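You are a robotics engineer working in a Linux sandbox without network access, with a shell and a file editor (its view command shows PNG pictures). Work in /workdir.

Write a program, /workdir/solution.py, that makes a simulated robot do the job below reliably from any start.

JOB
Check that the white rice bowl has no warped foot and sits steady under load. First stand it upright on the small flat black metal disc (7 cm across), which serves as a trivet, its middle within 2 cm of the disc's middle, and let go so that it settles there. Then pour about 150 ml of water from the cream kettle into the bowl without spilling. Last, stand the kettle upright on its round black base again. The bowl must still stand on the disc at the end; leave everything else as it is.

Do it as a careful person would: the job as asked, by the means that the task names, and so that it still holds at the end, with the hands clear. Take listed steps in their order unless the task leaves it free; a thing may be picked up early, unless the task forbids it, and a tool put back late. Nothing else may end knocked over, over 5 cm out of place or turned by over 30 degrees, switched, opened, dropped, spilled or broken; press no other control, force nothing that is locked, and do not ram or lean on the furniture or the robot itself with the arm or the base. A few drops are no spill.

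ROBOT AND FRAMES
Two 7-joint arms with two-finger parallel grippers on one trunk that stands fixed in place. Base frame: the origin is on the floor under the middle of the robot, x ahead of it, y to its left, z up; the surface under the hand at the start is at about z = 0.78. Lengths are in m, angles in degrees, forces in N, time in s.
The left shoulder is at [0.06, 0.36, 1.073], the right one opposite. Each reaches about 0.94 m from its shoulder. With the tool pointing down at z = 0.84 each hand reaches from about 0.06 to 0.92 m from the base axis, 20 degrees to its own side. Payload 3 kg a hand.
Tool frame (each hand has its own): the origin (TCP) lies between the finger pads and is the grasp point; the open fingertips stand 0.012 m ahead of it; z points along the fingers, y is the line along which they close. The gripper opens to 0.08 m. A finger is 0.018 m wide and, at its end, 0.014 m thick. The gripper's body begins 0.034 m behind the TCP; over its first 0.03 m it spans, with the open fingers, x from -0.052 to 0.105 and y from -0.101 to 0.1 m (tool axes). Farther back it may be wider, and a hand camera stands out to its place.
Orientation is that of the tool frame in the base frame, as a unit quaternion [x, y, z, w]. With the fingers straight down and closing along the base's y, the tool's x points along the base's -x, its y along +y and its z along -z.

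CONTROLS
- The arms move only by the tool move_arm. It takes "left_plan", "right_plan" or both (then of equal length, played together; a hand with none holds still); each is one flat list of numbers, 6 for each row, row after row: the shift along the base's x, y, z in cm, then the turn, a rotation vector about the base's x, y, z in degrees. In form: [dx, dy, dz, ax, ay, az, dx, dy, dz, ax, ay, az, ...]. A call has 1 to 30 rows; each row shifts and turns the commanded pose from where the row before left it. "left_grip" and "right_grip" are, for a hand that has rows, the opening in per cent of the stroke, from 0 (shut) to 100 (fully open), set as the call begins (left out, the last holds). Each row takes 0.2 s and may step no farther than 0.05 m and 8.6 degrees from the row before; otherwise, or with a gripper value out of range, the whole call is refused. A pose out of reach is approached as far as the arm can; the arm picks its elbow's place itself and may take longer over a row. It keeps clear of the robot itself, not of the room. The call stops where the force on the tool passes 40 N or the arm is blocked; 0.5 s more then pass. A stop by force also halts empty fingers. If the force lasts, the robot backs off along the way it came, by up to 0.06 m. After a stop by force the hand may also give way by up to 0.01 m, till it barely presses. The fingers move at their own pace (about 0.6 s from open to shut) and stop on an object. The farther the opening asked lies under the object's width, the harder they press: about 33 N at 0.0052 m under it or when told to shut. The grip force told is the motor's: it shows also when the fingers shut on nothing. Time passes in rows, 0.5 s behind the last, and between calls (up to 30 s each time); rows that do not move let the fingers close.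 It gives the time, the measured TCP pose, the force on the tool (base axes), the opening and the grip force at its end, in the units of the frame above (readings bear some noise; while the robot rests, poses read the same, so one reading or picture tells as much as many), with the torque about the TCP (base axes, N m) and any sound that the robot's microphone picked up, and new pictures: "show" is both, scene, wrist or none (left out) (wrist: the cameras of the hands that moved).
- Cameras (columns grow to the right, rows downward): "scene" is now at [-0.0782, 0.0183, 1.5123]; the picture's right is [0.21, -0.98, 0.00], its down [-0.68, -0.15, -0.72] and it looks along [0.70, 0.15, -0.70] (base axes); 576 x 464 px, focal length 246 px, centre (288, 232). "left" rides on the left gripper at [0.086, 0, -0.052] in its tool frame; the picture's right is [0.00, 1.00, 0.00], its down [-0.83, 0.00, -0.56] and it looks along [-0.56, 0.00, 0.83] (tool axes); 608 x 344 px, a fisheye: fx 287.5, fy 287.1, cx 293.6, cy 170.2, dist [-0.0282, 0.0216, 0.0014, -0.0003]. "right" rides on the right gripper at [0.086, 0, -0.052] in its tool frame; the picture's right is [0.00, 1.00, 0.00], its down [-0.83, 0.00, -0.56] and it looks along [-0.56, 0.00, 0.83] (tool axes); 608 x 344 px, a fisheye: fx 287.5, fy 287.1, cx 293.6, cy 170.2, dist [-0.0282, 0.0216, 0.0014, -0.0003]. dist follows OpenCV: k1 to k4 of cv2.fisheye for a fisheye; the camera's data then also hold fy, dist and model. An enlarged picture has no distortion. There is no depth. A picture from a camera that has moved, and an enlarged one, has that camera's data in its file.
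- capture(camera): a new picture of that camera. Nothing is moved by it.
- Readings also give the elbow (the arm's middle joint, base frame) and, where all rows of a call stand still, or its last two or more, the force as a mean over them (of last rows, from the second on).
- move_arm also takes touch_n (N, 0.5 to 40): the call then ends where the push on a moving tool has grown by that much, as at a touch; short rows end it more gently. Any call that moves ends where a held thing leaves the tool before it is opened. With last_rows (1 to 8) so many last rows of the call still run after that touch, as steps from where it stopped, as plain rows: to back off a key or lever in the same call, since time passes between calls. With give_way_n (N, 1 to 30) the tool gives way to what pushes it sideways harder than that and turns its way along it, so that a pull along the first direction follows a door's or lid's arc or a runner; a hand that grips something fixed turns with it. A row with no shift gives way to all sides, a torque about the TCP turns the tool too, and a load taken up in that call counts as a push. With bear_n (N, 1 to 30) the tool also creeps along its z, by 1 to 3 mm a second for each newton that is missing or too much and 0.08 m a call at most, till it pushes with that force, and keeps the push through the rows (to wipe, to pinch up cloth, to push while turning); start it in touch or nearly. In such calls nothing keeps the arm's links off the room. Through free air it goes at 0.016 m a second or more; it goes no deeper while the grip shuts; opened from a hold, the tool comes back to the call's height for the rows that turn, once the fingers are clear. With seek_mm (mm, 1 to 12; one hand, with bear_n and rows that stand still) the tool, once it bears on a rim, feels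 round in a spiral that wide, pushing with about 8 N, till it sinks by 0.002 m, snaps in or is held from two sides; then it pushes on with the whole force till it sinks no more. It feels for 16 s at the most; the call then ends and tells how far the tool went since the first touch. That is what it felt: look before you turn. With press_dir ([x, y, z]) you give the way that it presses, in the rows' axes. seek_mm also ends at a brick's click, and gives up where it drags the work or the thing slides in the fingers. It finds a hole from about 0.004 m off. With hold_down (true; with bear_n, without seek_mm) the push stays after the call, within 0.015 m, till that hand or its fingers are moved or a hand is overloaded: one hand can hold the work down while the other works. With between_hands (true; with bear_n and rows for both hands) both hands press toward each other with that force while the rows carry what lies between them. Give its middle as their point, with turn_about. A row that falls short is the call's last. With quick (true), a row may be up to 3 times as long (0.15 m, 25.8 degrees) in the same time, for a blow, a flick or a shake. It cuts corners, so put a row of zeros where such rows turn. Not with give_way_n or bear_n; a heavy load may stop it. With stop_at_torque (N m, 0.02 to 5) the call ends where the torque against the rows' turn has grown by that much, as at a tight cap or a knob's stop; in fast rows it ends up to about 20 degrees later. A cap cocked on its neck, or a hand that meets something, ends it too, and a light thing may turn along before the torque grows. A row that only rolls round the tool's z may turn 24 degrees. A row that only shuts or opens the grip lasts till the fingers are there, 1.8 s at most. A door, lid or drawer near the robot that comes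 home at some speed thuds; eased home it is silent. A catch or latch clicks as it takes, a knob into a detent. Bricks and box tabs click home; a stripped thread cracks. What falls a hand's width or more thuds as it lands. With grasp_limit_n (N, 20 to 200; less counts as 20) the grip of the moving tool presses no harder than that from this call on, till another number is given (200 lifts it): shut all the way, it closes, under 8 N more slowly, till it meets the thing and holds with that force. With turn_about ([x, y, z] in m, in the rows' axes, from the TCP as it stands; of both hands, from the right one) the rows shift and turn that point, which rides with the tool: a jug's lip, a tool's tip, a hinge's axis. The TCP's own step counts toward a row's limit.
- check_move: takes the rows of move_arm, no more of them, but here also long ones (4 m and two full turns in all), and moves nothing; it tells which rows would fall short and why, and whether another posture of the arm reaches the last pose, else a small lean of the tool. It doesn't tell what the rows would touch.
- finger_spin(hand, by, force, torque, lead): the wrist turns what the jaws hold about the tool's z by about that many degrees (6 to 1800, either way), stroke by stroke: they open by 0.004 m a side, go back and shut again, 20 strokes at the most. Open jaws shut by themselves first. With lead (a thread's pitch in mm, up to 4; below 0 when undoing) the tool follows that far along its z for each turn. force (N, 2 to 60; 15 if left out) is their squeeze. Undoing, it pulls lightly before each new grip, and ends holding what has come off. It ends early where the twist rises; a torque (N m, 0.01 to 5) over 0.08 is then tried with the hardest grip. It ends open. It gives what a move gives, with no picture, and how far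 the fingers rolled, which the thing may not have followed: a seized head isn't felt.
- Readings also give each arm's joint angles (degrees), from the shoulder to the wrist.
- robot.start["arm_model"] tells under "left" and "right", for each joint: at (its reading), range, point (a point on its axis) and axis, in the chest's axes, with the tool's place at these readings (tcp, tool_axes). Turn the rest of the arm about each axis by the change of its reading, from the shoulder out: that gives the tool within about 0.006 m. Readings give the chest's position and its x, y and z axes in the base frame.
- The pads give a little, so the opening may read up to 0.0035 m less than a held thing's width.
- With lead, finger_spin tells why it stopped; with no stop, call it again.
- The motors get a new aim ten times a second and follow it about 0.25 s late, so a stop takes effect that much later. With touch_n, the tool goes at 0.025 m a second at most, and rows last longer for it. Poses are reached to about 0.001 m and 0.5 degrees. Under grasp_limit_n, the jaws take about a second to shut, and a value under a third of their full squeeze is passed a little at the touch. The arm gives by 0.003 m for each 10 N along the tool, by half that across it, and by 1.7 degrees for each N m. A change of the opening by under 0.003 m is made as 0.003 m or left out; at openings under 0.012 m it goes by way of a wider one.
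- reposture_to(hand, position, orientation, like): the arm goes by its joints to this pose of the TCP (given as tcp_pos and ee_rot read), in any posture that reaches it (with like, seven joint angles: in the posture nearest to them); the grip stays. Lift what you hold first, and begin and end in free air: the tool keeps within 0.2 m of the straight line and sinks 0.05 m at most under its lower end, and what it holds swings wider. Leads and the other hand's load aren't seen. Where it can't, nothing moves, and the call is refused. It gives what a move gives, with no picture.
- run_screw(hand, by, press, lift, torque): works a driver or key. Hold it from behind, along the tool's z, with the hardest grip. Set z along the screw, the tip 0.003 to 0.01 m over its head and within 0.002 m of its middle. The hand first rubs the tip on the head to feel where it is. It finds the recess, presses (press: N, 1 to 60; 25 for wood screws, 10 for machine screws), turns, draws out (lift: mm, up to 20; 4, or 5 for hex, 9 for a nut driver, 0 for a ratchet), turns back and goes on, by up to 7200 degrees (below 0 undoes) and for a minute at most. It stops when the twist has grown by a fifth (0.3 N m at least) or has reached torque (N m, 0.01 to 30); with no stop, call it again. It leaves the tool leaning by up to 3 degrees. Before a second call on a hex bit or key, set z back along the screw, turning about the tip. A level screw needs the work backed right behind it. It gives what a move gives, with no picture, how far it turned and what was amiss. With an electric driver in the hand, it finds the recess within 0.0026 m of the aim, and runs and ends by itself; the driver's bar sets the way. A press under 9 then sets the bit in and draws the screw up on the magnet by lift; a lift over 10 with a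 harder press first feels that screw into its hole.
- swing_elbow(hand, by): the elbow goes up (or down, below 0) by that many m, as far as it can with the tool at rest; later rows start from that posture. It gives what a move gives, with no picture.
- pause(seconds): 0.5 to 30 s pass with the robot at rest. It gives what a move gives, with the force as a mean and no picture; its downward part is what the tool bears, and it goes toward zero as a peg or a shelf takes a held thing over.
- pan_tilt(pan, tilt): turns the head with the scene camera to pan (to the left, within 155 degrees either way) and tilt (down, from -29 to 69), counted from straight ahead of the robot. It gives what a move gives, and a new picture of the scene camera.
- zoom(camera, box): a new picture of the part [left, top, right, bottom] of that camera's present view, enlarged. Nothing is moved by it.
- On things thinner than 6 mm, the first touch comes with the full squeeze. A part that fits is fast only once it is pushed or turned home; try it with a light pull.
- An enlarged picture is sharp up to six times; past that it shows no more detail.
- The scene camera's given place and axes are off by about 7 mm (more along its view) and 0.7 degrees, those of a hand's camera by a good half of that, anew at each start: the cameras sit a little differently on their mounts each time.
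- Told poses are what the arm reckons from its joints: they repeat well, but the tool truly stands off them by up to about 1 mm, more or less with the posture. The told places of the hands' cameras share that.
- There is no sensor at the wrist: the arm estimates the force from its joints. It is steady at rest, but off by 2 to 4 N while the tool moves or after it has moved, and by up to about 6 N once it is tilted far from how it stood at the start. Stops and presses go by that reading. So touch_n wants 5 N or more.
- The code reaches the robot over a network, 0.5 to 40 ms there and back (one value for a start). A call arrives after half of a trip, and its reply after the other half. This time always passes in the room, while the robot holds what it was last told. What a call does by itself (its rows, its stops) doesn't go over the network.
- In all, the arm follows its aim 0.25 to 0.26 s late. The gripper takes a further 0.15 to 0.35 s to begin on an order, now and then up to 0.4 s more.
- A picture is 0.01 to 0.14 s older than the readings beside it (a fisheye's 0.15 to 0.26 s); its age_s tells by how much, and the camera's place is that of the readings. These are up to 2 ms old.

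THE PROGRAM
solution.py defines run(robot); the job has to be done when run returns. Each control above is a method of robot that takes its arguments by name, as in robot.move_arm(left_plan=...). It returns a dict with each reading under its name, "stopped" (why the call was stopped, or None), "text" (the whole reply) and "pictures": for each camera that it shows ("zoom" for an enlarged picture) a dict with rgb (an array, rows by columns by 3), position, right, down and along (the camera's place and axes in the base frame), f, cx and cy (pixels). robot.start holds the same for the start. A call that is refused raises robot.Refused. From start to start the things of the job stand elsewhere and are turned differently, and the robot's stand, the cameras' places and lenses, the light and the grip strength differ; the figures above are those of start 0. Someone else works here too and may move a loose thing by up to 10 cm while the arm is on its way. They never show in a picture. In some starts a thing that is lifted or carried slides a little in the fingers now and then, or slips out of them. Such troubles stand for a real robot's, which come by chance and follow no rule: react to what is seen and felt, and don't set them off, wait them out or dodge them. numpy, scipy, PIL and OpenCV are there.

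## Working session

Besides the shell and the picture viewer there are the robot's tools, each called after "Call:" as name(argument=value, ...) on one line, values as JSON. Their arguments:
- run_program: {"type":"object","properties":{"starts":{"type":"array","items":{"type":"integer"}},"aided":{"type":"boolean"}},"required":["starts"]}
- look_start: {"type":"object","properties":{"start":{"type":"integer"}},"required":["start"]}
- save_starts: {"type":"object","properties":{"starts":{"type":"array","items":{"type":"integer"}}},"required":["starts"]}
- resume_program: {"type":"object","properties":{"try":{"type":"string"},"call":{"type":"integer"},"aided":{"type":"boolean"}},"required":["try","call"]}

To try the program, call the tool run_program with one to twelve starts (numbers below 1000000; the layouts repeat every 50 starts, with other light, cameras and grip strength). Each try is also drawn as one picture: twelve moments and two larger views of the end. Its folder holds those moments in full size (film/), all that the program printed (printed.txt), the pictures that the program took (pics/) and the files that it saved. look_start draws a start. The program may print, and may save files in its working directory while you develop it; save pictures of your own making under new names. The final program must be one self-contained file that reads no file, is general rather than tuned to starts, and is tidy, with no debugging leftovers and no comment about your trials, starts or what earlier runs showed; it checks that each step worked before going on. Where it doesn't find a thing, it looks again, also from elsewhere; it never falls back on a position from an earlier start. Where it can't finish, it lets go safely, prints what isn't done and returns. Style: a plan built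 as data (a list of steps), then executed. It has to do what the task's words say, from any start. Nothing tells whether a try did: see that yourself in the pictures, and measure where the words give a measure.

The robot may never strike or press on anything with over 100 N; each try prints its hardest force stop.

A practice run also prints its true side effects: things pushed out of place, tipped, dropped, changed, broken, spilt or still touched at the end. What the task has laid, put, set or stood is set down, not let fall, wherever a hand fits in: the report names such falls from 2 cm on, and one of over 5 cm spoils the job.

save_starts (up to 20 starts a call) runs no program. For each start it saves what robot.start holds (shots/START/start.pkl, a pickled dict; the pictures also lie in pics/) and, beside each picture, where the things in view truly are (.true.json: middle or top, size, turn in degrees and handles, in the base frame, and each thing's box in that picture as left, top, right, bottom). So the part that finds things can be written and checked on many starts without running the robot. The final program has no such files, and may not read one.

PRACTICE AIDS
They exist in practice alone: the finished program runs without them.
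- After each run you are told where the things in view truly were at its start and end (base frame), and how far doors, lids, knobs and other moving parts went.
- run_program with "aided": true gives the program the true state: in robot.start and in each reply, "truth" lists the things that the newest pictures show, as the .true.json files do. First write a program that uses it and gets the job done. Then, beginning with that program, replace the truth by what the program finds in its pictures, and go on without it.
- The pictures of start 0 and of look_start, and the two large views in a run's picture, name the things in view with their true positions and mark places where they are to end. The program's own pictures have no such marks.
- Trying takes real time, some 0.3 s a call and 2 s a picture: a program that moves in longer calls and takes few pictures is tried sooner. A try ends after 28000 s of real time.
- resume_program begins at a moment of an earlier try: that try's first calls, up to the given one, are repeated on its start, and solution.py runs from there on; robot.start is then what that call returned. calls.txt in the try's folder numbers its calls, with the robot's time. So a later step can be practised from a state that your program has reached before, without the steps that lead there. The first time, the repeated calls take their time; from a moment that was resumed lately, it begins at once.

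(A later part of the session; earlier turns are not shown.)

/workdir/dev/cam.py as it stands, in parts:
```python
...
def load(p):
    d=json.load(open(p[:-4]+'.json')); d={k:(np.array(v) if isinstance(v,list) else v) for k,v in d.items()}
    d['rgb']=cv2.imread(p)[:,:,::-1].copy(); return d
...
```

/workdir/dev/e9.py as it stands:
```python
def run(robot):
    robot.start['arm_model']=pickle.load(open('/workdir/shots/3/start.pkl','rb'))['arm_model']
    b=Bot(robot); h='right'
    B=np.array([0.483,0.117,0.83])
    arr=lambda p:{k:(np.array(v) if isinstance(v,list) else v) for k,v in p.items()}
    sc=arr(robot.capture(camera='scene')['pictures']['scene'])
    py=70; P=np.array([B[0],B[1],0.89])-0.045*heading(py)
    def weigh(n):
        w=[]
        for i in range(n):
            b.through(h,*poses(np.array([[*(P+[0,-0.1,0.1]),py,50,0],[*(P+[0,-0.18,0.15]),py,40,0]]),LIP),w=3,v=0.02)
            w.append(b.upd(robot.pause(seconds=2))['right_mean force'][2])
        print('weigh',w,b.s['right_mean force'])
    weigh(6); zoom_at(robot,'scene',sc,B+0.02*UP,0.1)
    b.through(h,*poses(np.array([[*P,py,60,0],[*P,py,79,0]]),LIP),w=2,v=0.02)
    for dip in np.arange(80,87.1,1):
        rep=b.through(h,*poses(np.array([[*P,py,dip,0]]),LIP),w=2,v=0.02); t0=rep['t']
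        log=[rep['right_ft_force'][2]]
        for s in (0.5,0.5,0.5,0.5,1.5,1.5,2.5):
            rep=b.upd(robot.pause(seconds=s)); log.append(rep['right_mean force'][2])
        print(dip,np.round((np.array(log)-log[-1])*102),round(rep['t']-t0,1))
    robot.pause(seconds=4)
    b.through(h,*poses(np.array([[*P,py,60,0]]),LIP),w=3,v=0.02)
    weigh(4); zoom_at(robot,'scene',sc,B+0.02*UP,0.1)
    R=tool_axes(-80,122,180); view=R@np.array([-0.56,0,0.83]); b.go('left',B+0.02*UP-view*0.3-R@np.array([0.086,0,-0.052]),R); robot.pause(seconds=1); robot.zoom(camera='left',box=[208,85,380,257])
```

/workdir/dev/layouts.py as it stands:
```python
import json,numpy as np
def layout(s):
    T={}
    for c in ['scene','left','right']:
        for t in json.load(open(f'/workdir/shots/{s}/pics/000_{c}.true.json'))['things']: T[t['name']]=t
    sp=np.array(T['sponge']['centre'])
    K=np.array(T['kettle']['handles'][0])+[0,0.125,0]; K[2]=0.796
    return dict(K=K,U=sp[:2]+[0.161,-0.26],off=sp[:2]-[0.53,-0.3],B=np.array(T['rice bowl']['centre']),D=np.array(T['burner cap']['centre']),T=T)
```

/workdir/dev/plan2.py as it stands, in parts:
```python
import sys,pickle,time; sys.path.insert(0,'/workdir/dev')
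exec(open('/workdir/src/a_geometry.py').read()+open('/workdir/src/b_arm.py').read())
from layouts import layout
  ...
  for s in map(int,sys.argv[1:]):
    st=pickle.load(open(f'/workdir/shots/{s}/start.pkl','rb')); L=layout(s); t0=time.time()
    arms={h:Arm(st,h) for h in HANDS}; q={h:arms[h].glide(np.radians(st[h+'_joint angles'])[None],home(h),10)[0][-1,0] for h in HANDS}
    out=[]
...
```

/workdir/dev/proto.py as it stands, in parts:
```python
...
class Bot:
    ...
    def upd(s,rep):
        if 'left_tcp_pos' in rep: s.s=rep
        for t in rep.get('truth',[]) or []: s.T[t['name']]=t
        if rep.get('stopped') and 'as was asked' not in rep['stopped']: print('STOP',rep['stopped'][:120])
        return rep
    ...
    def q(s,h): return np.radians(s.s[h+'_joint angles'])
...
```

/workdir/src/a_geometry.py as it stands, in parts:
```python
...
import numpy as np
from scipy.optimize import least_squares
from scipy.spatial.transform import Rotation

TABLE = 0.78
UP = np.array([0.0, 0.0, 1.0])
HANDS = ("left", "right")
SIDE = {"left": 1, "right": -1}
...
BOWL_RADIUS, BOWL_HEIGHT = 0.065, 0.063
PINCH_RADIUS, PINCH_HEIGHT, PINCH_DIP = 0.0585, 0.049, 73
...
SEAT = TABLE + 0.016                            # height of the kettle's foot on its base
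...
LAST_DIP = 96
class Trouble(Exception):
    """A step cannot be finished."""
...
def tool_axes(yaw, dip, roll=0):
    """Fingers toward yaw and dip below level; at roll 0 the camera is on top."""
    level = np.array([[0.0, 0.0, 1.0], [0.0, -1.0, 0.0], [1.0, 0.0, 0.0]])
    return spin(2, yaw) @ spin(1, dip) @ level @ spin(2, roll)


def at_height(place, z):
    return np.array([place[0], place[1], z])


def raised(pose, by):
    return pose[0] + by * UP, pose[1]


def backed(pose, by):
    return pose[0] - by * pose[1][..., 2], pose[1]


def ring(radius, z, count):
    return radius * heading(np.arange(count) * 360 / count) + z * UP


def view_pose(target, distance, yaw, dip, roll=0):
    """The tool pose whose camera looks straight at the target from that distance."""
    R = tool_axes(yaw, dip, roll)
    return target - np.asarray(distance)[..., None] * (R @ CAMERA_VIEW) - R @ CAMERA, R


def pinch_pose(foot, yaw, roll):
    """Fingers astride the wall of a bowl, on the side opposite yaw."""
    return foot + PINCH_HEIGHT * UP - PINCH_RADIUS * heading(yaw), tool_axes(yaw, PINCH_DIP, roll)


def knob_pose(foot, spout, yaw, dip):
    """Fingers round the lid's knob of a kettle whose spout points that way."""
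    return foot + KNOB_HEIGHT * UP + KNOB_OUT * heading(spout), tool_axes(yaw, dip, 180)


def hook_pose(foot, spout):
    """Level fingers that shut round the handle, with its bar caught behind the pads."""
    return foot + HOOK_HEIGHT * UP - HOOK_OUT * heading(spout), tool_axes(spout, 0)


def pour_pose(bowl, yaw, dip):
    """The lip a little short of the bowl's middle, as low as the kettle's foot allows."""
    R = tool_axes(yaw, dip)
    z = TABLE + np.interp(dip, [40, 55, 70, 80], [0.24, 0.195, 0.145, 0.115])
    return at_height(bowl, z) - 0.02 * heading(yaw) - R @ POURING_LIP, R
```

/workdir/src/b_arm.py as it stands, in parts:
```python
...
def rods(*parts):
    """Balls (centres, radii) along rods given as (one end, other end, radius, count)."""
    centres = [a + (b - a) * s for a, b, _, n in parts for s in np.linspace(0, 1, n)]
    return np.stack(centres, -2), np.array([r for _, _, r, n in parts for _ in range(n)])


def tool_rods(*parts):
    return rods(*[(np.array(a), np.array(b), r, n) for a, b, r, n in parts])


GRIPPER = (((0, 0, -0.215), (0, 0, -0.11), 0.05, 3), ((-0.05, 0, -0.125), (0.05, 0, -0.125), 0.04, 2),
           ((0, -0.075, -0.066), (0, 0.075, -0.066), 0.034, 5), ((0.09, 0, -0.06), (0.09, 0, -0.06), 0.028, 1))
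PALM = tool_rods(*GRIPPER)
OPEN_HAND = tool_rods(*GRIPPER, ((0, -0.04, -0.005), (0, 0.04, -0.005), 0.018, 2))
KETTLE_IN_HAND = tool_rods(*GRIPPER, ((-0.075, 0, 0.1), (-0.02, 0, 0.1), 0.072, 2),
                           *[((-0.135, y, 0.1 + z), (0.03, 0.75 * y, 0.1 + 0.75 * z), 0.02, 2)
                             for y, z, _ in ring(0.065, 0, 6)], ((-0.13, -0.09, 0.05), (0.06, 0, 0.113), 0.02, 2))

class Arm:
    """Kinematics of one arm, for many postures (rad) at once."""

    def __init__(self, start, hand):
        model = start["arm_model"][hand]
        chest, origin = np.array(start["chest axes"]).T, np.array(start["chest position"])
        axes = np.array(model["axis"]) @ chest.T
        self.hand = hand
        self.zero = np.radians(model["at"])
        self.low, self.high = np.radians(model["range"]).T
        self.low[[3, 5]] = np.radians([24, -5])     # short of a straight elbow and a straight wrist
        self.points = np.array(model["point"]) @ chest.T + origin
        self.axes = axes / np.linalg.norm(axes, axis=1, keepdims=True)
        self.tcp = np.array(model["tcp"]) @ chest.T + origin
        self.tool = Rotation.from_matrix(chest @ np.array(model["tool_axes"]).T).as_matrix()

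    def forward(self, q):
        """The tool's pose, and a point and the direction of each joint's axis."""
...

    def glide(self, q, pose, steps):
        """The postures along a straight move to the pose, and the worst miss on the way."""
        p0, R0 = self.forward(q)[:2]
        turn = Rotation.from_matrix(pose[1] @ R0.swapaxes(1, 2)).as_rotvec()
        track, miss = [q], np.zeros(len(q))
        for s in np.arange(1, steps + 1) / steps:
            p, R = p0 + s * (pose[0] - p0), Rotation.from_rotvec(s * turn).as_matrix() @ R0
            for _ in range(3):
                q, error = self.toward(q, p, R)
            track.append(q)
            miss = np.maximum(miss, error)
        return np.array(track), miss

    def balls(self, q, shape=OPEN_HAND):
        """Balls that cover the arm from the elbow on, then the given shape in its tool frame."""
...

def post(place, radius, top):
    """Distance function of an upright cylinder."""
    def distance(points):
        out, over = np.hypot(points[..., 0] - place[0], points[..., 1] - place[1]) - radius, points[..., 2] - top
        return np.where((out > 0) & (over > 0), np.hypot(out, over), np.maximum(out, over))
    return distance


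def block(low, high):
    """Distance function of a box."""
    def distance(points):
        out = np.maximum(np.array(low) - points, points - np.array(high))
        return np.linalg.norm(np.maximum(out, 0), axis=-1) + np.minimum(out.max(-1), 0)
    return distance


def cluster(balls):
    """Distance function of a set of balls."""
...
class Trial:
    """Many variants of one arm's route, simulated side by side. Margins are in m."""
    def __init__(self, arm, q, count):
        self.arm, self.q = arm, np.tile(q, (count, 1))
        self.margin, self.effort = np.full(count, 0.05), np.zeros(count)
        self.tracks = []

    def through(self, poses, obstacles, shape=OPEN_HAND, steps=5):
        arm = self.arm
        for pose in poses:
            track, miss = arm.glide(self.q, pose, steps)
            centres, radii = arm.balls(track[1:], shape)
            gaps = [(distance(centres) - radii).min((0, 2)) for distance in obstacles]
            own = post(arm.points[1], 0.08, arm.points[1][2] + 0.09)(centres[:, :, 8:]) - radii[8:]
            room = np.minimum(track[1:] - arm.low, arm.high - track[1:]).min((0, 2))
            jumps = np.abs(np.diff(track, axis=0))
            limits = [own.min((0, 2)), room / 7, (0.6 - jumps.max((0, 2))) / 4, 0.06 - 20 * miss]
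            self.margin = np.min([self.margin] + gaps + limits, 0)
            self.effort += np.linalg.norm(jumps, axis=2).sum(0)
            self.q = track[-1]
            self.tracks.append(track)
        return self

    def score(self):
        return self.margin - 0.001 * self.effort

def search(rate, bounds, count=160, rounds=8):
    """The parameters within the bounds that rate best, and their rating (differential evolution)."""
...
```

View /tmp/m.png

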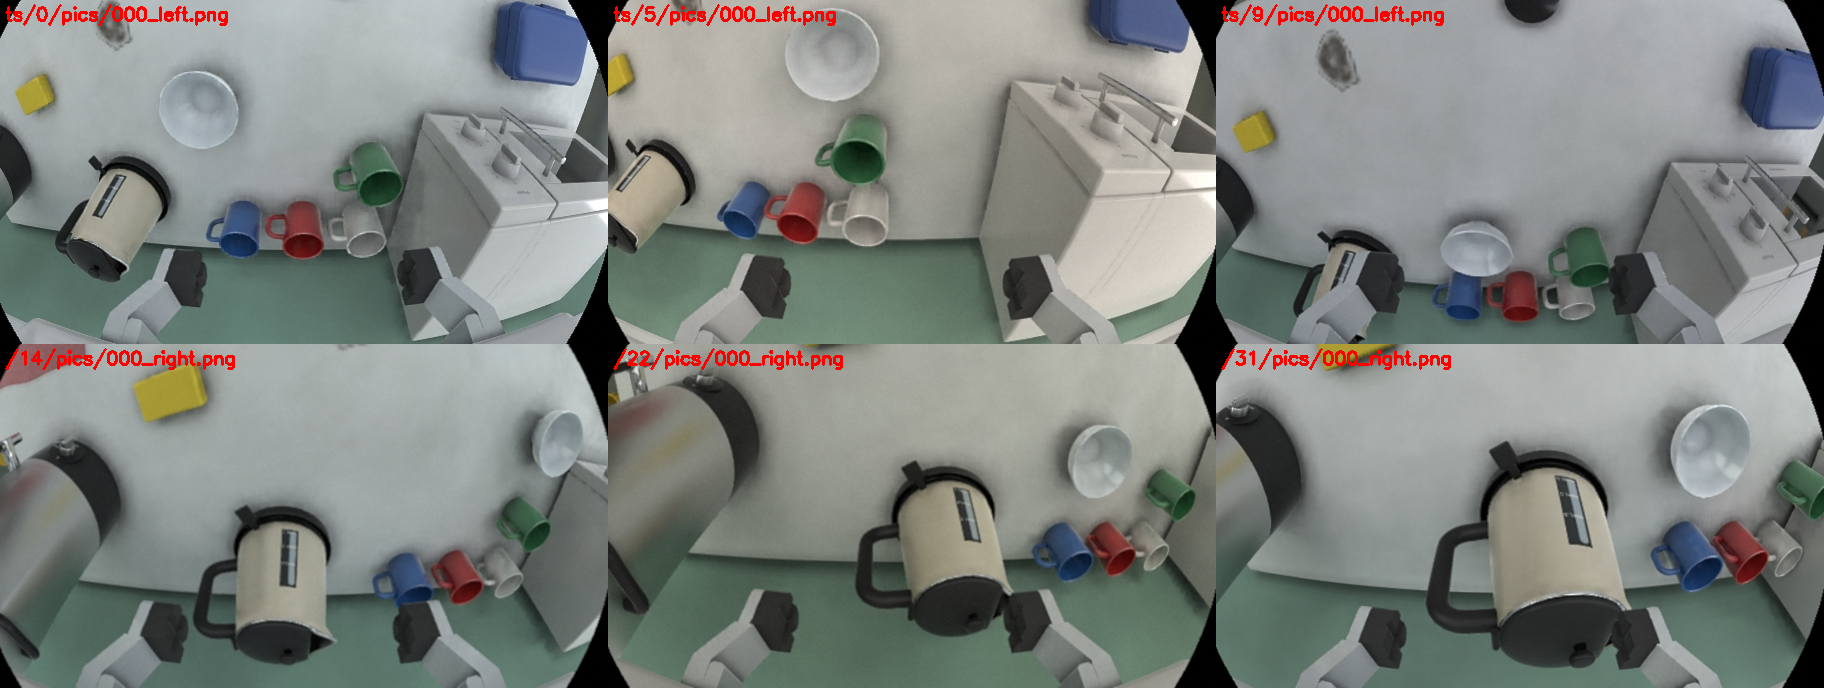

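```bash
cd /workdir && python - <<'E'
import re
s=open('src/a_geometry.py').read()
s=s.replace("from scipy.optimize import least_squares\n","")
s=s.replace('''def ring(radius''','''def apart(a, b):
    return np.hypot(a[0] - b[0], a[1] - b[1])


def vectors(*parts):
    return np.stack(np.broadcast_arrays(*parts), -1)


def ring(radius''')
s=re.sub(r'def view_pose.*?\n\n\n','',s,flags=re.S)
s=re.sub(r'CAMERA = .*?\nCAMERA_VIEW.*?\n','',s)
s=s.replace('def pinch_pose','''def home_pose(hand):
    """High up at the arm's own side, out of the head's view of the counter."""
    return np.array([0.32, 0.52 * SIDE[hand], 1.28]), tool_axes(0, 90, 180)


def pinch_pose''')
open('src/a_geometry.py','w').write(s)
s=open('src/b_arm.py').read()
s=s.replace('''    def glide(self, q, pose, steps):
        """The postures along a straight move to the pose, and the worst miss on the way."""
        p0, R0 = self.forward(q)[:2]
        turn = Rotation.from_matrix(pose[1] @ R0.swapaxes(1, 2)).as_rotvec()
''','''    def glide(self, q, pose):
        """The postures along a straight move to the pose, and the worst miss on the way."""
        p0, R0 = self.forward(q)[:2]
        turn = Rotation.from_matrix(pose[1] @ R0.swapaxes(1, 2)).as_rotvec()
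        length = np.maximum(np.linalg.norm(pose[0] - p0, axis=1) / 0.07, np.linalg.norm(turn, axis=1) / 0.25)
        steps = int(np.quantile(length, 0.8)) + 1
''')
s=s.replace("def through(self, poses, obstacles, shape=OPEN_HAND, steps=5):","def through(self, poses, shape, obstacles):").replace("arm.glide(self.q, pose, steps)","arm.glide(self.q, pose)")
s=s.replace("        self.tracks = []\n","").replace("            self.tracks.append(track)\n","")
s=s.replace('''def post(place, radius, top):
    """Distance function of an upright cylinder."""
    def distance(points):
        out, over = np.hypot(points[..., 0] - place[0], points[..., 1] - place[1]) - radius, points[..., 2] - top
        return np.where((out > 0) & (over > 0), np.hypot(out, over), np.maximum(out, over))
    return distance
''','''def prism(beside, top):
    """Distance function of an upright body, from that of its outline on the counter."""
    def distance(points):
        out, over = beside(points[..., 0], points[..., 1]), points[..., 2] - top
        return np.where((out > 0) & (over > 0), np.hypot(out, over), np.maximum(out, over))
    return distance


def post(place, radius, top):
    return prism(lambda x, y: np.hypot(x - place[0], y - place[1]) - radius, top)
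''')
s=re.sub(r'KEEP_OUT = .*?neck\n','''COUNTER = block((0.24, -2, 0), (2, 2, TABLE - 0.01))
KEEP_OUT = [block((0.98, -2, 0), (2, 2, 3)),                  # the wall behind the counter
            block((0.6, 0.49, 0), (2, 2, TABLE + 0.28)),      # the corner with the microwave
            post((-0.15, 0.0), 0.1, 2.0)]                     # the robot's own neck
''',s,flags=re.S)
s=s.replace('''

class Arm:''','''

def bowl_in_hand(roll):
    p, R = pinch_pose(np.zeros(3), 0, roll)
    return tool_rods(*GRIPPER, *[((c - p) @ R, (c - p) @ R, 0.02, 1) for c in ring(0.047, 0.055, 8)])


class Arm:''')
open('src/b_arm.py','w').write(s)
E
cat > src/c_camera.py <<'E'
# ---------------------------------------------------------------- pictures

BRIGHT = np.array([1, 1, 1]) / 3        # weights on the logarithms of red, green and blue
WARM = np.array([1, 0, -1])
RED = np.array([1, 0, 0])


class Picture:
    """A picture that is read at points in space."""

    def __init__(self, data, shift=0):
        self.data = data
        self.eye = np.array(data["position"]) + shift
        self.axes = np.array([data["right"], data["down"], data["along"]])
        self.colours = cv2.GaussianBlur(np.log(np.asarray(data["rgb"], np.float32) + 12), (0, 0), 0.7)

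    def project(self, points):
        data = self.data
        x, y, z = np.moveaxis((points - self.eye) @ self.axes.T, -1, 0)
        if data.get("model") == "fisheye":
            out = np.hypot(x, y) + 1e-9
            angle = np.arctan2(out, z)
            scale = angle * np.polyval([*data["dist"][::-1], 1], angle ** 2) / out
        else:
            scale = 1 / np.maximum(z, 1e-3)
        return data["cx"] + data["f"] * x * scale, data["cy"] + data.get("fy", data["f"]) * y * scale

    def read(self, points, weights=BRIGHT):
        """The weighted log colour at each point; NaN outside the picture."""
        u, v = self.project(points)
        return map_coordinates(self.colours @ np.float32(weights), [v, u], order=1, cval=np.nan)

    def box(self, centre, radius):
        """The part of the picture that holds a ball."""
        u, v = self.project(centre)
        half = radius * self.data["f"] / ((centre - self.eye) @ self.axes[2])
        height, width = self.colours.shape[:2]
        box = np.clip([u - 1.25 * half, v - half, u + 1.25 * half, v + half], 0, [width, height] * 2)
        return [int(edge) for edge in box]


E
sed -i 's/^from scipy.spatial.transform/from scipy.ndimage import distance_transform_edt, map_coordinates\nfrom scipy.spatial.transform/' src/a_geometry.py
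cat > src/e_rig.py <<'E'
# ---------------------------------------------------------------- the robot

class Rig:
    """The robot and its latest readings."""

    def __init__(self, robot):
        self.robot, self.readings = robot, robot.start
        self.arms = {hand: Arm(robot.start, hand) for hand in HANDS}
        self.mounts = {hand: mount_error(Picture(robot.start["pictures"][hand]), self.pose(hand)) for hand in HANDS}
        self.head = Picture(robot.start["pictures"]["scene"])

    def pose(self, hand):
        turn = Rotation.from_quat(self.readings[hand + "_ee_rot"])
        return np.array(self.readings[hand + "_tcp_pos"]), turn.as_matrix()

    def posture(self, hand):
        return np.radians(self.readings[hand + "_joint angles"])

    def opening(self, hand):
        return self.readings[hand + "_opening"]

    def play(self, hand, rows, grip=None, **options):
        """Plays rows. Tells whether a touch ended them; any other stop is trouble."""
        if grip is not None:
            options[hand + "_grip"] = grip
        for first in range(0, len(rows), 30):
            plan = {hand + "_plan": np.ravel(rows[first:first + 30]).tolist()}
            self.readings = self.robot.move_arm(**plan, **options)
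            stopped = self.readings["stopped"]
            if stopped and "as was asked" in stopped:
                return True
            if stopped:
                raise Trouble(f"the {hand} arm stopped: {stopped}")
        return False

    def move(self, hand, *poses, step=0.03, turn=6, start=None, **options):
        """Goes straight from pose to pose, by at most step and turn a row. Tells whether a touch ended it."""
        rows = []
        for (p0, R0), (p, R) in zip((start or self.pose(hand),) + poses, poses):
            rotation = Rotation.from_matrix(R @ R0.T).as_rotvec(degrees=True)
            count = int(max(np.linalg.norm(p - p0) / step, np.linalg.norm(rotation) / turn)) + 1
            rows += [np.concatenate([100 * (p - p0), rotation]) / count] * count
        touched = self.play(hand, rows, **options)
        if not touched and np.linalg.norm(self.pose(hand)[0] - poses[-1][0]) > 0.02:
            raise Trouble(f"the {hand} hand fell short of its aim")
        return touched

    def grip(self, hand, percent, **options):
        self.play(hand, np.zeros((9, 6)), grip=percent, **options)
        return self.opening(hand)

    def weigh(self, hand, seconds=1.0):
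        """The load on the resting hand, in N. It is only good for changes while the arm does not move."""
        self.readings = self.robot.pause(seconds=seconds)
        return -self.readings[hand + "_mean force"][2]

    def look(self, hand):
        self.readings = self.robot.pause(seconds=0.5)
        return Picture(self.robot.capture(camera=hand)["pictures"][hand], self.pose(hand)[1] @ self.mounts[hand])

    def turn_head(self, pan, tilt):
        self.readings = self.robot.pan_tilt(pan=pan, tilt=tilt)
        self.head = Picture(self.readings["pictures"]["scene"])

    def zoom(self, centre, radius):
        """An enlarged head picture of a ball in space."""
        return Picture(self.robot.zoom(camera="scene", box=self.head.box(centre, radius))["pictures"]["zoom"])


E
cat > src/f_routes.py <<'E'
# ---------------------------------------------------------------- routes
# A route is a list of legs (poses, shape of the hand and its load, obstacles). Its free
# parameters are chosen by simulating the arm along it.

CARRY_HEIGHT = 0.03
HOOK_BACK = 0.075


def kettle_obstacles(foot):
    return [post(foot, 0.135, SEAT + 0.175), post(foot, 0.06, SEAT + 0.2)]


def bowl_obstacle(foot):
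    return post(foot, BOWL_RADIUS, foot[2] + BOWL_HEIGHT)


def bowl_route(scene, hand, roll, yaw, last_yaw, detour):
    pinch = pinch_pose(scene.bowl, yaw, roll)
    lifted = pinch_pose(at_height(scene.bowl, TABLE + CARRY_HEIGHT), yaw, roll)
    over, R = pinch_pose(at_height(scene.disc, TABLE + CARRY_HEIGHT), last_yaw, roll)
    beside = over - 0.07 * R[..., 0]            # from here the camera sees the disc past the bowl
    midway = (lifted[0] + beside) / 2 + np.cross(UP, beside - lifted[0]) * np.asarray(detour)[..., None]
    around = [COUNTER, scene.clutter, *kettle_obstacles(scene.kettle)]
    return [([raised(pinch, 0.2)], OPEN_HAND, around),
            ([pinch], PALM, around),
            ([lifted, (midway, tool_axes((yaw + last_yaw) / 2, PINCH_DIP, roll)), (beside, R)], bowl_in_hand(roll), around),
            ([(over, R)], bowl_in_hand(roll), around),
            ([raised((over, R), 0.2), home_pose(hand)], OPEN_HAND, around)]


BOWL_BOUNDS = [(-75, 75), (-100, 100), (-0.4, 0.4)]


def twist_route(scene, hand, by, yaw, dip):
    arc = [knob_pose(scene.kettle, scene.spout + by * s, yaw + by * (s - 0.5), dip) for s in np.linspace(0, 1, 7)]
    around = [COUNTER, scene.clutter, *kettle_obstacles(scene.kettle)]
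    return [([raised(backed(arc[0], 0.12), 0.06)], OPEN_HAND, around),
            (arc, PALM, around),
            ([raised(backed(arc[-1], 0.12), 0.06), home_pose(hand)], OPEN_HAND, around)]


TWIST_BOUNDS = [(-70, 70), (58, 88)]


def kettle_route(scene, hand, spout, x, y, z, yaw, dip, wait_x, wait_y, wait_z, wait_yaw, pour_yaw):
    hook = hook_pose(scene.kettle, spout)
    ready = backed(hook, HOOK_BACK)
    waiting = vectors(wait_x, wait_y, wait_z), tool_axes(wait_yaw, 30)
    around = [COUNTER, scene.clutter, bowl_obstacle(scene.bowl)]
    sight = cluster(rods((scene.bowl + 0.05 * UP, (scene.bowl + scene.eye) / 2, 0.035, 12)))
    return [([(vectors(x, y, z), tool_axes(yaw, dip)), raised(ready, 0.15)], OPEN_HAND,
             around + kettle_obstacles(scene.kettle)),
            ([ready, hook], PALM, around),
            ([raised(hook, 0.06), backed(raised(hook, 0.1), 0.04)], PALM, around),
            ([waiting], KETTLE_IN_HAND, around),
            ([waiting], KETTLE_IN_HAND, [sight]),
            ([pour_pose(scene.bowl, pour_yaw, 40)], KETTLE_IN_HAND, around),
            ([pour_pose(scene.bowl, pour_yaw, d) for d in (55, 70, 83, LAST_DIP)], KETTLE_IN_HAND, around[:2])]


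KETTLE_BOUNDS = [(0.3, 0.65), (-0.4, 0.4), (1.1, 1.35), (-100, 100), (20, 70),
                 (0.35, 0.72), (-0.35, 0.45), (1.08, 1.3), (-90, 110), (-110, 110)]


def best_route(rig, scene, route, choices, bounds, **effort):
    """Tries each choice (a hand and fixed arguments); returns the arguments of the route with most room."""
    found = []
    for hand, *fixed in choices:
        other = HANDS[hand == "left"]
        room = KEEP_OUT + [post(scene.urn, 0.16, TABLE + 0.44), cluster(rig.arms[other].balls(rig.posture(other)))]

        def trial(*free):
            result = Trial(rig.arms[hand], rig.posture(hand), len(free[0]))
            for poses, shape, obstacles in route(scene, hand, *fixed, *free):
                result.through(poses, shape, room + obstacles)
            return result

        free, score = search(lambda *x: trial(*x).score(), bounds, **effort)
        found.append((score, trial(*free[:, None]).margin[0], (hand, *fixed, *free)))
    _, margin, arguments = max(found)
    if margin < 0.004:
        raise Trouble("no free route for either arm")
    return arguments


E
cat > dev/plan3.py <<'E'
import sys,pickle,time,types; sys.path.insert(0,'/workdir/dev')
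src=''.join(open('/workdir/src/'+f).read()+'\n\n' for f in ('a_geometry.py','b_arm.py','f_routes.py'))
exec(src.replace("    _, margin, arguments = max(found)","    _, margin, arguments = max(found); print('   ',route.__name__,*['%s %.3f'%(f[2][0][0],f[1]) for f in found],np.round(arguments[1:],2).tolist(),end='')"))
from layouts import layout
for s in map(int,sys.argv[1:]):
    st=pickle.load(open(f'/workdir/shots/{s}/start.pkl','rb')); L=layout(s); t0=time.time()
    arms={h:Arm(st,h) for h in HANDS}; q={}
    for h in HANDS:
        q0=np.radians(st[h+'_joint angles'])[None]; hp=home_pose(h)
        q0=arms[h].glide(q0,(np.array([0.38,st[h+'_tcp_pos'][1],1.28]),hp[1]))[0][-1]; q[h]=arms[h].glide(q0,hp)[0][-1,0]
    rig=types.SimpleNamespace(arms=arms,posture=lambda h:q[h])
    mug=L['T'].get('mug'); mugs=[post(mug['centre'],0.055,0.875)] if mug else []
    mugs.append(block((0.8,L['K'][1]+0.2,0),(2,2,0.875))); mugs.append(post(L['off']+[0.43,0.72],0.11,0.85))
    sc=types.SimpleNamespace(bowl=at_height(L['B'],TABLE),disc=at_height(L['D'],TABLE),kettle=L['K'],spout=90,urn=L['U'],eye=np.array(st['pictures']['scene']['position']),clutter=lambda p:np.min([m(p) for m in mugs],0))
    print(s,L['B'][:2],L['D'][:2],L['K'][:2].round(2),end='')
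    try:
        best_route(rig,sc,bowl_route,[(h,r) for h in HANDS for r in (90,-90)],BOWL_BOUNDS,count=40,rounds=3)
        sc.bowl=at_height(L['D'],TABLE+0.016); print(' %.0fs'%(time.time()-t0))
        a=best_route(rig,sc,kettle_route,[(h,) for h in HANDS],[(-50,50)]+KETTLE_BOUNDS,rounds=12); print(' %.0fs'%(time.time()-t0))
        best_route(rig,sc,twist_route,[(h,(a[1]-90)/2) for h in HANDS],TWIST_BOUNDS,count=30,rounds=3)
        best_route(rig,sc,twist_route,[(h,(a[1]-90)) for h in HANDS],TWIST_BOUNDS,count=30,rounds=3)
    except Trouble as e: print('TROUBLE',e)
    print(' %.0fs'%(time.time()-t0),flush=True)
E
export OMP_NUM_THREADS=1; (python dev/plan3.py 0 1 2 3 4 5 > /tmp/p1.txt 2>&1 &  python dev/plan3.py 6 7 8 9 10 11 > /tmp/p2.txt 2>&1; wait); cat /tmp/p1.txt /tmp/p2.txt
```

```text
0 [0.587 0.112] [0.376 0.333] [ 0.79 -0.1 ]    bowl_route l 0.025 l 0.032 r 0.050 r 0.050 [90.0, 19.32, 55.86, -0.06] 2s
    kettle_route l 0.049 r 0.032 [23.48, 0.38, 0.2, 1.17, 81.94, 22.29, 0.56, -0.03, 1.09, 64.6, 110.0] 12s
    twist_route l 0.038 r 0.044 [-33.26, 18.8, 78.05]    twist_route l 0.018 r 0.040 [-66.52, 23.92, 75.93] 13s
1 [0.636 0.241] [0.333 0.413] [ 0.79 -0.08]    bowl_route l 0.021 l 0.001 r 0.050 r 0.050 [-90.0, 69.25, 86.54, -0.03] 2s
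    kettle_route l 0.037 r -0.141 [26.43, 0.64, 0.0, 1.21, 0.52, 62.46, 0.37, -0.11, 1.21, 31.14, 109.92] 13s
    twist_route l 0.039 r 0.043 [-31.78, 13.54, 76.57]    twist_route l 0.018 r 0.038 [-63.57, 15.19, 73.44] 14s
2 [0.607 0.169] [0.371 0.134] [ 0.71 -0.09]    bowl_route l 0.030 l 0.050 r 0.050 r 0.030 [-90.0, 33.1, 61.54, 0.07] 2s
    kettle_route l 0.050 r 0.050 [14.01, 0.48, 0.24, 1.12, 80.69, 30.77, 0.42, -0.11, 1.11, 33.24, 51.21] 11s
    twist_route l 0.048 r 0.050 [-38.0, 9.31, 82.19]    twist_route l 0.029 r 0.050 [-75.99, -1.06, 82.79] 13s
3 [0.621 0.127] [0.481 0.113] [ 0.79 -0.07]    bowl_route l 0.050 l 0.050 r 0.050 r 0.047 [90.0, -75.0, -100.0, 0.33] 2s
    kettle_route l 0.050 r 0.050 [13.74, 0.53, 0.3, 1.11, 87.14, 44.59, 0.45, -0.03, 1.24, 37.47, 47.22] 11s
    twist_route l 0.039 r 0.041 [-38.13, 24.56, 76.19]    twist_route l 0.025 r 0.036 [-76.26, 25.17, 72.88] 13s
4 [0.555 0.112] [ 0.379 -0.144] [ 0.79 -0.34]    bowl_route l 0.050 l 0.050 r 0.050 r 0.028 [-90.0, 45.45, 0.44, 0.06] 2s
    kettle_route l 0.038 r 0.050 [-50.0, 0.5, -0.36, 1.15, -93.03, 36.42, 0.35, 0.08, 1.14, -39.87, -56.49] 11s
    twist_route l -20.810 r 0.022 [-70.0, -36.01, 72.88]    twist_route l -20.700 r 0.008 [-140.0, 12.01, 82.09] 13s
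5 [0.612 0.222] [0.433 0.04 ] [ 0.84 -0.25]    bowl_route l 0.035 l 0.035 r 0.035 r 0.034 [90.0, -62.21, -100.0, -0.02] 2s
    kettle_route l 0.050 r 0.050 [-26.35, 0.51, -0.19, 1.16, -74.85, 53.15, 0.43, 0.1, 1.24, -28.48, -32.22] 11s
    twist_route l -17.348 r 0.027 [-58.17, -23.25, 59.87]    twist_route l -3.467 r -0.046 [-116.35, 22.51, 58.0]TROUBLE no free route for either arm
 13s
6 [0.541 0.239] [0.371 0.037] [ 0.79 -0.2 ]    bowl_route l 0.045 l 0.050 r 0.050 r 0.023 [-90.0, 75.0, 49.39, 0.08] 2s
    kettle_route l 0.050 r 0.050 [-40.83, 0.46, -0.22, 1.12, -89.09, 63.93, 0.42, 0.12, 1.22, -43.59, -45.67] 11s
    twist_route l -19.405 r 0.042 [-65.41, -11.41, 75.15]    twist_route l -3.077 r -0.047 [-130.83, 31.21, 58.0]TROUBLE no free route for either arm
 13s
7 [ 0.734 -0.045] [0.495 0.332] [ 0.84 -0.24]    bowl_route l 0.007 l 0.007 r 0.007 r 0.007 [-90.0, 33.6, 100.0, 0.3] 2s
    kettle_route l 0.050 r -0.165 [-4.4, 0.55, 0.26, 1.15, 73.61, 36.14, 0.48, -0.05, 1.1, 34.48, 70.15] 12s
    twist_route l -24.718 r 0.035 [-47.2, -19.91, 66.21]    twist_route l -3.058 r -0.002 [-94.4, 16.55, 71.6]TROUBLE no free route for either arm
 14s
8 [0.652 0.328] [0.403 0.279] [ 0.88 -0.19]    bowl_route l 0.029 l 0.038 r -0.001 r 0.001 [-90.0, 53.68, 84.27, -0.12] 2s
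    kettle_route l 0.050 r 0.050 [-31.72, 0.44, -0.33, 1.21, -84.98, 20.0, 0.38, 0.15, 1.27, -24.31, -3.76] 12s
    twist_route l -19.820 r 0.003 [-60.86, 32.92, 58.0]TROUBLE no free route for either arm
 13s
9 [0.775 0.202] [0.363 0.291] [ 0.88 -0.09]    bowl_route l -0.030 l -0.030 r -0.030 r -0.030 [90.0, -74.93, -100.0, -0.02]TROUBLE no free route for either arm
 2s
10 [ 0.669 -0.053] [ 0.421 -0.044] [ 0.88 -0.19]    bowl_route l 0.050 l 0.050 r 0.050 r 0.050 [90.0, -33.32, -41.5, -0.01] 2s
    kettle_route l 0.050 r 0.050 [-31.63, 0.54, -0.26, 1.17, -94.82, 54.55, 0.47, 0.07, 1.21, -36.59, -44.05] 12s
    twist_route l -17.452 r 0.029 [-60.81, 15.99, 66.55]    twist_route l -3.607 r -1.569 [-121.63, 7.42, 74.0]TROUBLE no free route for either arm
 14s
11 [0.664 0.042] [0.342 0.037] [ 0.79 -0.16]    bowl_route l 0.039 l 0.042 r 0.042 r -0.023 [-90.0, 9.57, 21.57, 0.0] 2s
    kettle_route l 0.050 r 0.050 [-40.83, 0.47, -0.27, 1.22, -94.21, 70.0, 0.38, 0.14, 1.22, -37.86, -45.13] 11s
    twist_route l -2.582 r 0.027 [-65.42, -20.96, 60.99]    twist_route l -2.775 r -0.230 [-130.83, 7.68, 73.25]TROUBLE no free route for either arm
 13s
```

```bash
cd /workdir && python - <<'E'
s=open('src/b_arm.py').read()
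s=s.replace("self.margin, self.effort = np.full(count, 0.05), np.zeros(count)","self.margin, self.cost = np.ones(count), np.zeros(count)")
s=s.replace('''            limits = [own.min((0, 2)), room / 7, (0.6 - jumps.max((0, 2))) / 4, 0.06 - 20 * miss]
            self.margin = np.min([self.margin] + gaps + limits, 0)
            self.effort += np.linalg.norm(jumps, axis=2).sum(0)
            self.q = track[-1]
        return self

    def score(self):
        return self.margin - 0.001 * self.effort
''','''            margins = np.array(gaps + [own.min((0, 2)), room / 7, (0.6 - jumps.max((0, 2))) / 4, 0.06 - 20 * miss])
            self.margin = np.minimum(self.margin, margins.min(0))
            self.cost += (np.maximum(1 - margins / 0.05, 0) ** 3).sum(0) + 0.004 * np.linalg.norm(jumps, axis=2).sum(0)
            self.q = track[-1]
''')
open('src/b_arm.py','w').write(s)
s=open('src/f_routes.py').read()
s=s.replace("trial(*x).score()","-trial(*x).cost").replace("margin < 0.004","margin < -0.02").replace("(58, 88)","(50, 88)")
open('src/f_routes.py','w').write(s)
s=open('dev/plan3.py').read()
s=s.replace("(a[1]-90)/2)","-40)").replace("        best_route(rig,sc,twist_route,[(h,(a[1]-90)) for h in HANDS],TWIST_BOUNDS,count=30,rounds=3)\n","").replace("block((0.8,L['K'][1]+0.2,0)","block((0.83,L['K'][1]+0.2,0)")
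open('dev/plan3.py','w').write(s)
E
export OMP_NUM_THREADS=1; (python dev/plan3.py $(seq 0 19) > /tmp/p1.txt 2>&1 &  python dev/plan3.py $(seq 20 39) > /tmp/p2.txt 2>&1; wait); cat /tmp/p1.txt /tmp/p2.txt | python -c "
import sys,re
t=sys.stdin.read()
t=re.sub(r' \d+s\n    ',' | ',t); t=re.sub(r'(\.\d)\d(,|\])',r'\1\2',t)
for l in t.splitlines():
    m=re.search(r'kettle_route (l \S+ r \S+) \[([^,]+),.*?, ([^,]+)\] \|',l)
    print(re.sub(r'kettle_route.*?\|',(m.group(1)+' sp '+m.group(2)+' py '+m.group(3)+' |') if m else '?',l).replace('bowl_route','').replace('twist_route','').replace('  ',' ').replace('0.0','.0'))"
```

```text
0 [0.587 0.112] [0.376 0.333] [ 0.79 -0.1 ]   l .025 l .033 r .056 r .049 [9.0, 19.3, 55.8, -.0] | l .047 r .046 sp -38.2 py 7.3 | l .036 r .043 [-4.0, 16.1, 77.4] 12s
1 [0.636 0.241] [0.333 0.413] [ 0.79 -.0]   l .020 l .007 r .056 r .057 [-9.0, 67.8, 85.8, -.0] | l .037 r -0.199 sp 30.6 py 109.9 | l .037 r .042 [-4.0, 17.2, 75.9] 12s
2 [0.607 0.169] [0.371 0.134] [ 0.71 -.0]   l .029 l .050 r .058 r .027 [-9.0, 34.2, 62.0, -.0] | l .058 r .049 sp 21.9 py 53.0 | l .047 r .049 [-4.0, 4.5, 80.9] 11s
3 [0.621 0.127] [0.481 0.113] [ 0.79 -.0]   l .053 l .052 r .055 r .047 [9.0, -75.0, -10.0, 0.3] | l .055 r .051 sp 20.4 py 47.0 | l .039 r .041 [-4.0, 21.6, 75.6] 11s
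4 [0.555 0.112] [ 0.379 -0.144] [ 0.79 -0.3]   l .053 l .058 r .054 r .026 [-9.0, 45.4, 0.4, .0] | l .036 r .057 sp -45.9 py -53.9 | l -3.097 r .041 [-4.0, -50.2, 71.0] 12s
5 [0.612 0.222] [0.433 .04 ] [ 0.84 -0.2]   l .035 l .035 r .035 r .034 [-9.0, 72.8, 60.2, -.0] | l .048 r .054 sp -45.4 py -35.2 | l -16.341 r .030 [-4.0, -12.7, 72.2] 11s
6 [0.541 0.239] [0.371 .037] [ 0.79 -0.2 ]   l .045 l .056 r .058 r .025 [-9.0, 75.0, 49.3, .0] | l .056 r .048 sp -46.4 py -42.6 | l -1.340 r .047 [-4.0, -15.7, 77.6] 11s
7 [ 0.734 -.045] [0.495 0.332] [ 0.84 -0.2]   l .019 l .021 r .021 r .017 [-9.0, 6.8, 86.7, 0.3] | l .053 r -0.151 sp -3.1 py 70.2 | l -17.044 r .033 [-4.0, -9.7, 72.2] 12s
8 [0.652 0.328] [0.403 0.279] [ 0.88 -0.1]   l .031 l .038 r -.001 r .001 [-9.0, 54.2, 95.5, 0.1] | l .050 r .049 sp -36.6 py -4.9 | l -1.954 r .032 [-4.0, 7.1, 67.0] 11s
9 [0.775 0.202] [0.363 0.291] [ 0.88 -.0]   l -.009 l -.009 r -.012 r -.012 [-9.0, 23.3, 97.4, -0.1] | l .046 r .047 sp -34.7 py 24.4 | l -19.580 r .013 [-4.0, 16.4, 62.7] 11s
10 [ 0.669 -.053] [ 0.421 -.044] [ 0.88 -0.1]   l .051 l .052 r .051 r .047 [9.0, -33.3, -41.5, -.0] | l .048 r .047 sp -35.9 py -41.3 | l -2.607 r .032 [-4.0, 15.8, 68.1] 11s
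11 [0.664 .042] [0.342 .037] [ 0.79 -0.1]   l .039 l .042 r .042 r -.018 [9.0, -35.8, -28.3, -.0] | l .049 r .049 sp -43.5 py -41.5 | l .021 r .032 [-4.0, -24.5, 71.0] 11s
12 [0.571 .076] [0.373 0.214] [ 0.79 -0.1]   l .022 l .049 r .058 r .049 [-9.0, 48.5, 86.8, -0.1] | l .054 r .049 sp -46.9 py -17.0 | l .032 r .044 [-4.0, 13.8, 78.0] 11s
13 [ 0.654 -.075] [0.537 0.219] [ 0.84 -0.2]   l .059 l .059 r .052 r .050 [-9.0, 18.7, 64.6, -.0] | l .045 r .049 sp -48.0 py -16.9 | l -23.482 r .022 [-4.0, -33.4, 65.5] 12s
14 [0.566 0.415] [0.337 0.394] [ 0.83 -.0]   l .018 l .006 r -12.685 r -1.305 [9.0, -37.6, -10.0, 0.4] | l .020 r -.048 sp 18.4 py 11.0 | l -.069 r .030 [-4.0, 10.5, 69.5] 13s
15 [0.415 0.208] [0.42 .013] [ 0.75 -0.1]   l -.058 l .043 r .056 r .044 [9.0, 17.0, -16.8, 0.1] | l .053 r .044 sp -5.0 py -41.1 | l .024 r .049 [-4.0, 7.7, 81.2] 11s
16 [0.606 0.137] [0.436 0.174] [ 0.88 -0.1]   l .050 l .056 r .059 r .058 [9.0, -75.0, -10.0, 0.3] | l .057 r .048 sp -39.1 py -14.3 | l -2.560 r .030 [-4.0, 17.6, 66.3] 11s
17 [0.572 0.234] [0.41 0.186] [ 0.79 -0.1]   l .038 l .053 r .058 r .054 [-9.0, 69.0, 69.9, .0] | l .057 r .054 sp -48.0 py -16.9 | l -17.180 r .047 [-4.0, -10.4, 78.6] 11s
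18 [0.643 .044] [ 0.402 -0.124] [ 0.84 -0.2]   l .058 l .058 r .057 r .043 [-9.0, 36.7, 9.3, .0] | l .041 r .052 sp -47.5 py -48.2 | l -16.049 r .029 [-4.0, -21.0, 7.0] 11s
19 [0.526 0.304] [0.436 0.454] [ 0.79 -.0]   l .031 l .038 r .001 r .016 [-9.0, 57.9, 90.9, -0.1] | l .058 r -1.222 sp 19.6 py 90.7 | l .040 r .037 [-4.0, -28.4, 69.4] 11s
20 [0.718 0.13 ] [0.464 0.32 ] [ 0.83 -0.1]   l .032 l .047 r .046 r .045 [-9.0, 27.7, 75.7, 0.2] | l .057 r .012 sp 10.7 py 77.1 | l -1.568 r .038 [-4.0, 18.0, 73.4] 12s
21 [ 0.638 -.031] [ 0.419 -0.148] [ 0.79 -0.2]   l .059 l .059 r .056 r .031 [9.0, -75.0, -10.0, .0] | l .028 r .054 sp -49.9 py -56.6 | l -16.445 r .031 [-4.0, -41.2, 70.5] 11s
22 [0.721 0.114] [0.414 0.291] [ 0.86 -0.1]   l .039 l .045 r .045 r .042 [-9.0, 24.0, 90.9, .0] | l .056 r .047 sp -43.5 py -6.6 | l -2.007 r .034 [-4.0, 15.8, 69.8] 11s
23 [0.62 .072] [0.317 0.223] [ 0.79 -0.1]   l .000 l .036 r .058 r .043 [9.0, -3.1, 19.4, -.0] | l .044 r .047 sp -37.3 py 41.7 | l .032 r .045 [-4.0, 16.4, 78.7] 11s
24 [0.617 0.254] [0.332 0.318] [ 0.79 -.0]   l .005 l .018 r .056 r .050 [-9.0, 70.9, 10.0, -.0] | l .039 r .045 sp -21.5 py 31.6 | l .042 r .036 [-4.0, -28.5, 71.0] 11s
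25 [ 0.655 -.087] [ 0.465 -0.102] [ 0.79 -0.3 ]   l .051 l .050 r .051 r .004 [9.0, -30.6, -47.1, -0.1] | l .039 r .037 sp -5.0 py -47.4 | l -15.625 r .024 [-4.0, -48.8, 66.6] 12s
26 [0.617 0.167] [0.379 0.462] [ 0.79 -.0]   l .016 l .024 r .040 r .045 [-9.0, 63.4, 74.2, -.0] | l .050 r -1.028 sp 13.6 py 107.4 | l .037 r .042 [-4.0, 17.9, 76.2] 12s
27 [0.493 0.231] [0.462 0.415] [ 0.79 -0.1]   l .022 l .044 r .054 r .056 [-9.0, 61.2, 81.7, .0] | l .057 r -1.887 sp 8.0 py 83.7 | l .028 r .035 [-4.0, -14.9, 73.2] 11s
28 [0.592 0.143] [0.373 0.376] [ 0.79 -0.1]   l .029 l .026 r .058 r .058 [9.0, 16.8, 55.6, -.0] | l .046 r -.039 sp 6.2 py 108.6 | l .005 r .047 [-4.0, 4.0, 79.6] 12s
29 [0.684 .088] [0.481 0.176] [ 0.84 -0.1]   l .054 l .058 r .059 r .049 [9.0, -72.8, -10.0, 0.2] | l .056 r .048 sp -49.2 py -23.6 | l -3.692 r .039 [-4.0, 12.9, 73.4] 11s
30 [0.636 0.19 ] [0.412 .055] [ 0.84 -.0]   l .056 l .056 r .058 r .057 [9.0, -70.1, -10.0, 0.2] | l .056 r .044 sp -31.8 py -35.1 | l -1.443 r .025 [-4.0, 13.8, 68.8] 11s
31 [0.666 0.1 ] [0.43 0.343] [ 0.79 -0.1]   l .040 l .046 r .048 r .034 [-9.0, 25.1, 95.3, -0.2] | l .058 r -.021 sp 15.2 py 81.4 | l .035 r .044 [-4.0, 20.1, 77.8] 12s
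32 [0.552 .025] [0.352 0.311] [ 0.7 -0.1]   l .013 l .027 r .053 r .028 [9.0, 2.3, 46.0, -.0] | l .043 r .047 sp -46.9 py 27.9 | l .041 r .049 [-4.0, 8.5, 81.3] 11s
33 [0.678 .018] [ 0.503 -0.146] [ 0.84 -0.2]   l .054 l .059 r .059 r .052 [-9.0, 28.9, -1.7, .0] | l .002 r .048 sp -45.6 py -58.1 | l -2.082 r .025 [-4.0, -27.5, 68.1] 12s
34 [0.608 0.113] [0.485 0.384] [ 0.72 -0.1]   l .025 l .049 r .054 r .038 [-9.0, 24.8, 72.1, -.0] | l .057 r -0.574 sp 13.2 py 84.4 | l .042 r .049 [-4.0, 6.7, 81.0] 12s
35 [0.506 .062] [0.356 0.209] [ 0.7 -0.1]   l .013 l .049 r .057 r .031 [-9.0, 56.8, 93.7, -0.1] | l .050 r .048 sp 16.3 py 68.0 | l .044 r .049 [-4.0, 13.6, 81.9] 11s
36 [0.664 .062] [0.475 0.294] [ 0.79 -0.2 ]   l .048 l .058 r .058 r .051 [-9.0, 36.1, 79.0, .0] | l .057 r .045 sp -47.8 py -14.4 | l -1.240 r .047 [-4.0, -15.0, 77.6] 11s
37 [0.547 0.105] [ 0.321 -0.119] [ 0.79 -0.2]   l .053 l .058 r .049 r -.079 [-9.0, 53.4, 13.5, .0] | l .044 r .057 sp -49.1 py -66.9 | l -2.644 r .039 [-4.0, -38.8, 71.9] 12s
38 [0.426 0.221] [0.373 .049] [ 0.72 -0.1]   l -0.138 l .048 r .058 r .028 [-9.0, 75.0, 51.3, .0] | l .056 r .047 sp -47.3 py -38.9 | l .042 r .049 [-4.0, 6.1, 81.2] 11s
39 [0.682 .033] [0.439 0.163] [ 0.79 -0.2]   l .053 l .058 r .058 r .046 [9.0, -75.0, -10.0, .0] | l .057 r .049 sp -48.5 py -15.9 | l -1.533 r .043 [-4.0, -32.0, 74.4] 11s
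```

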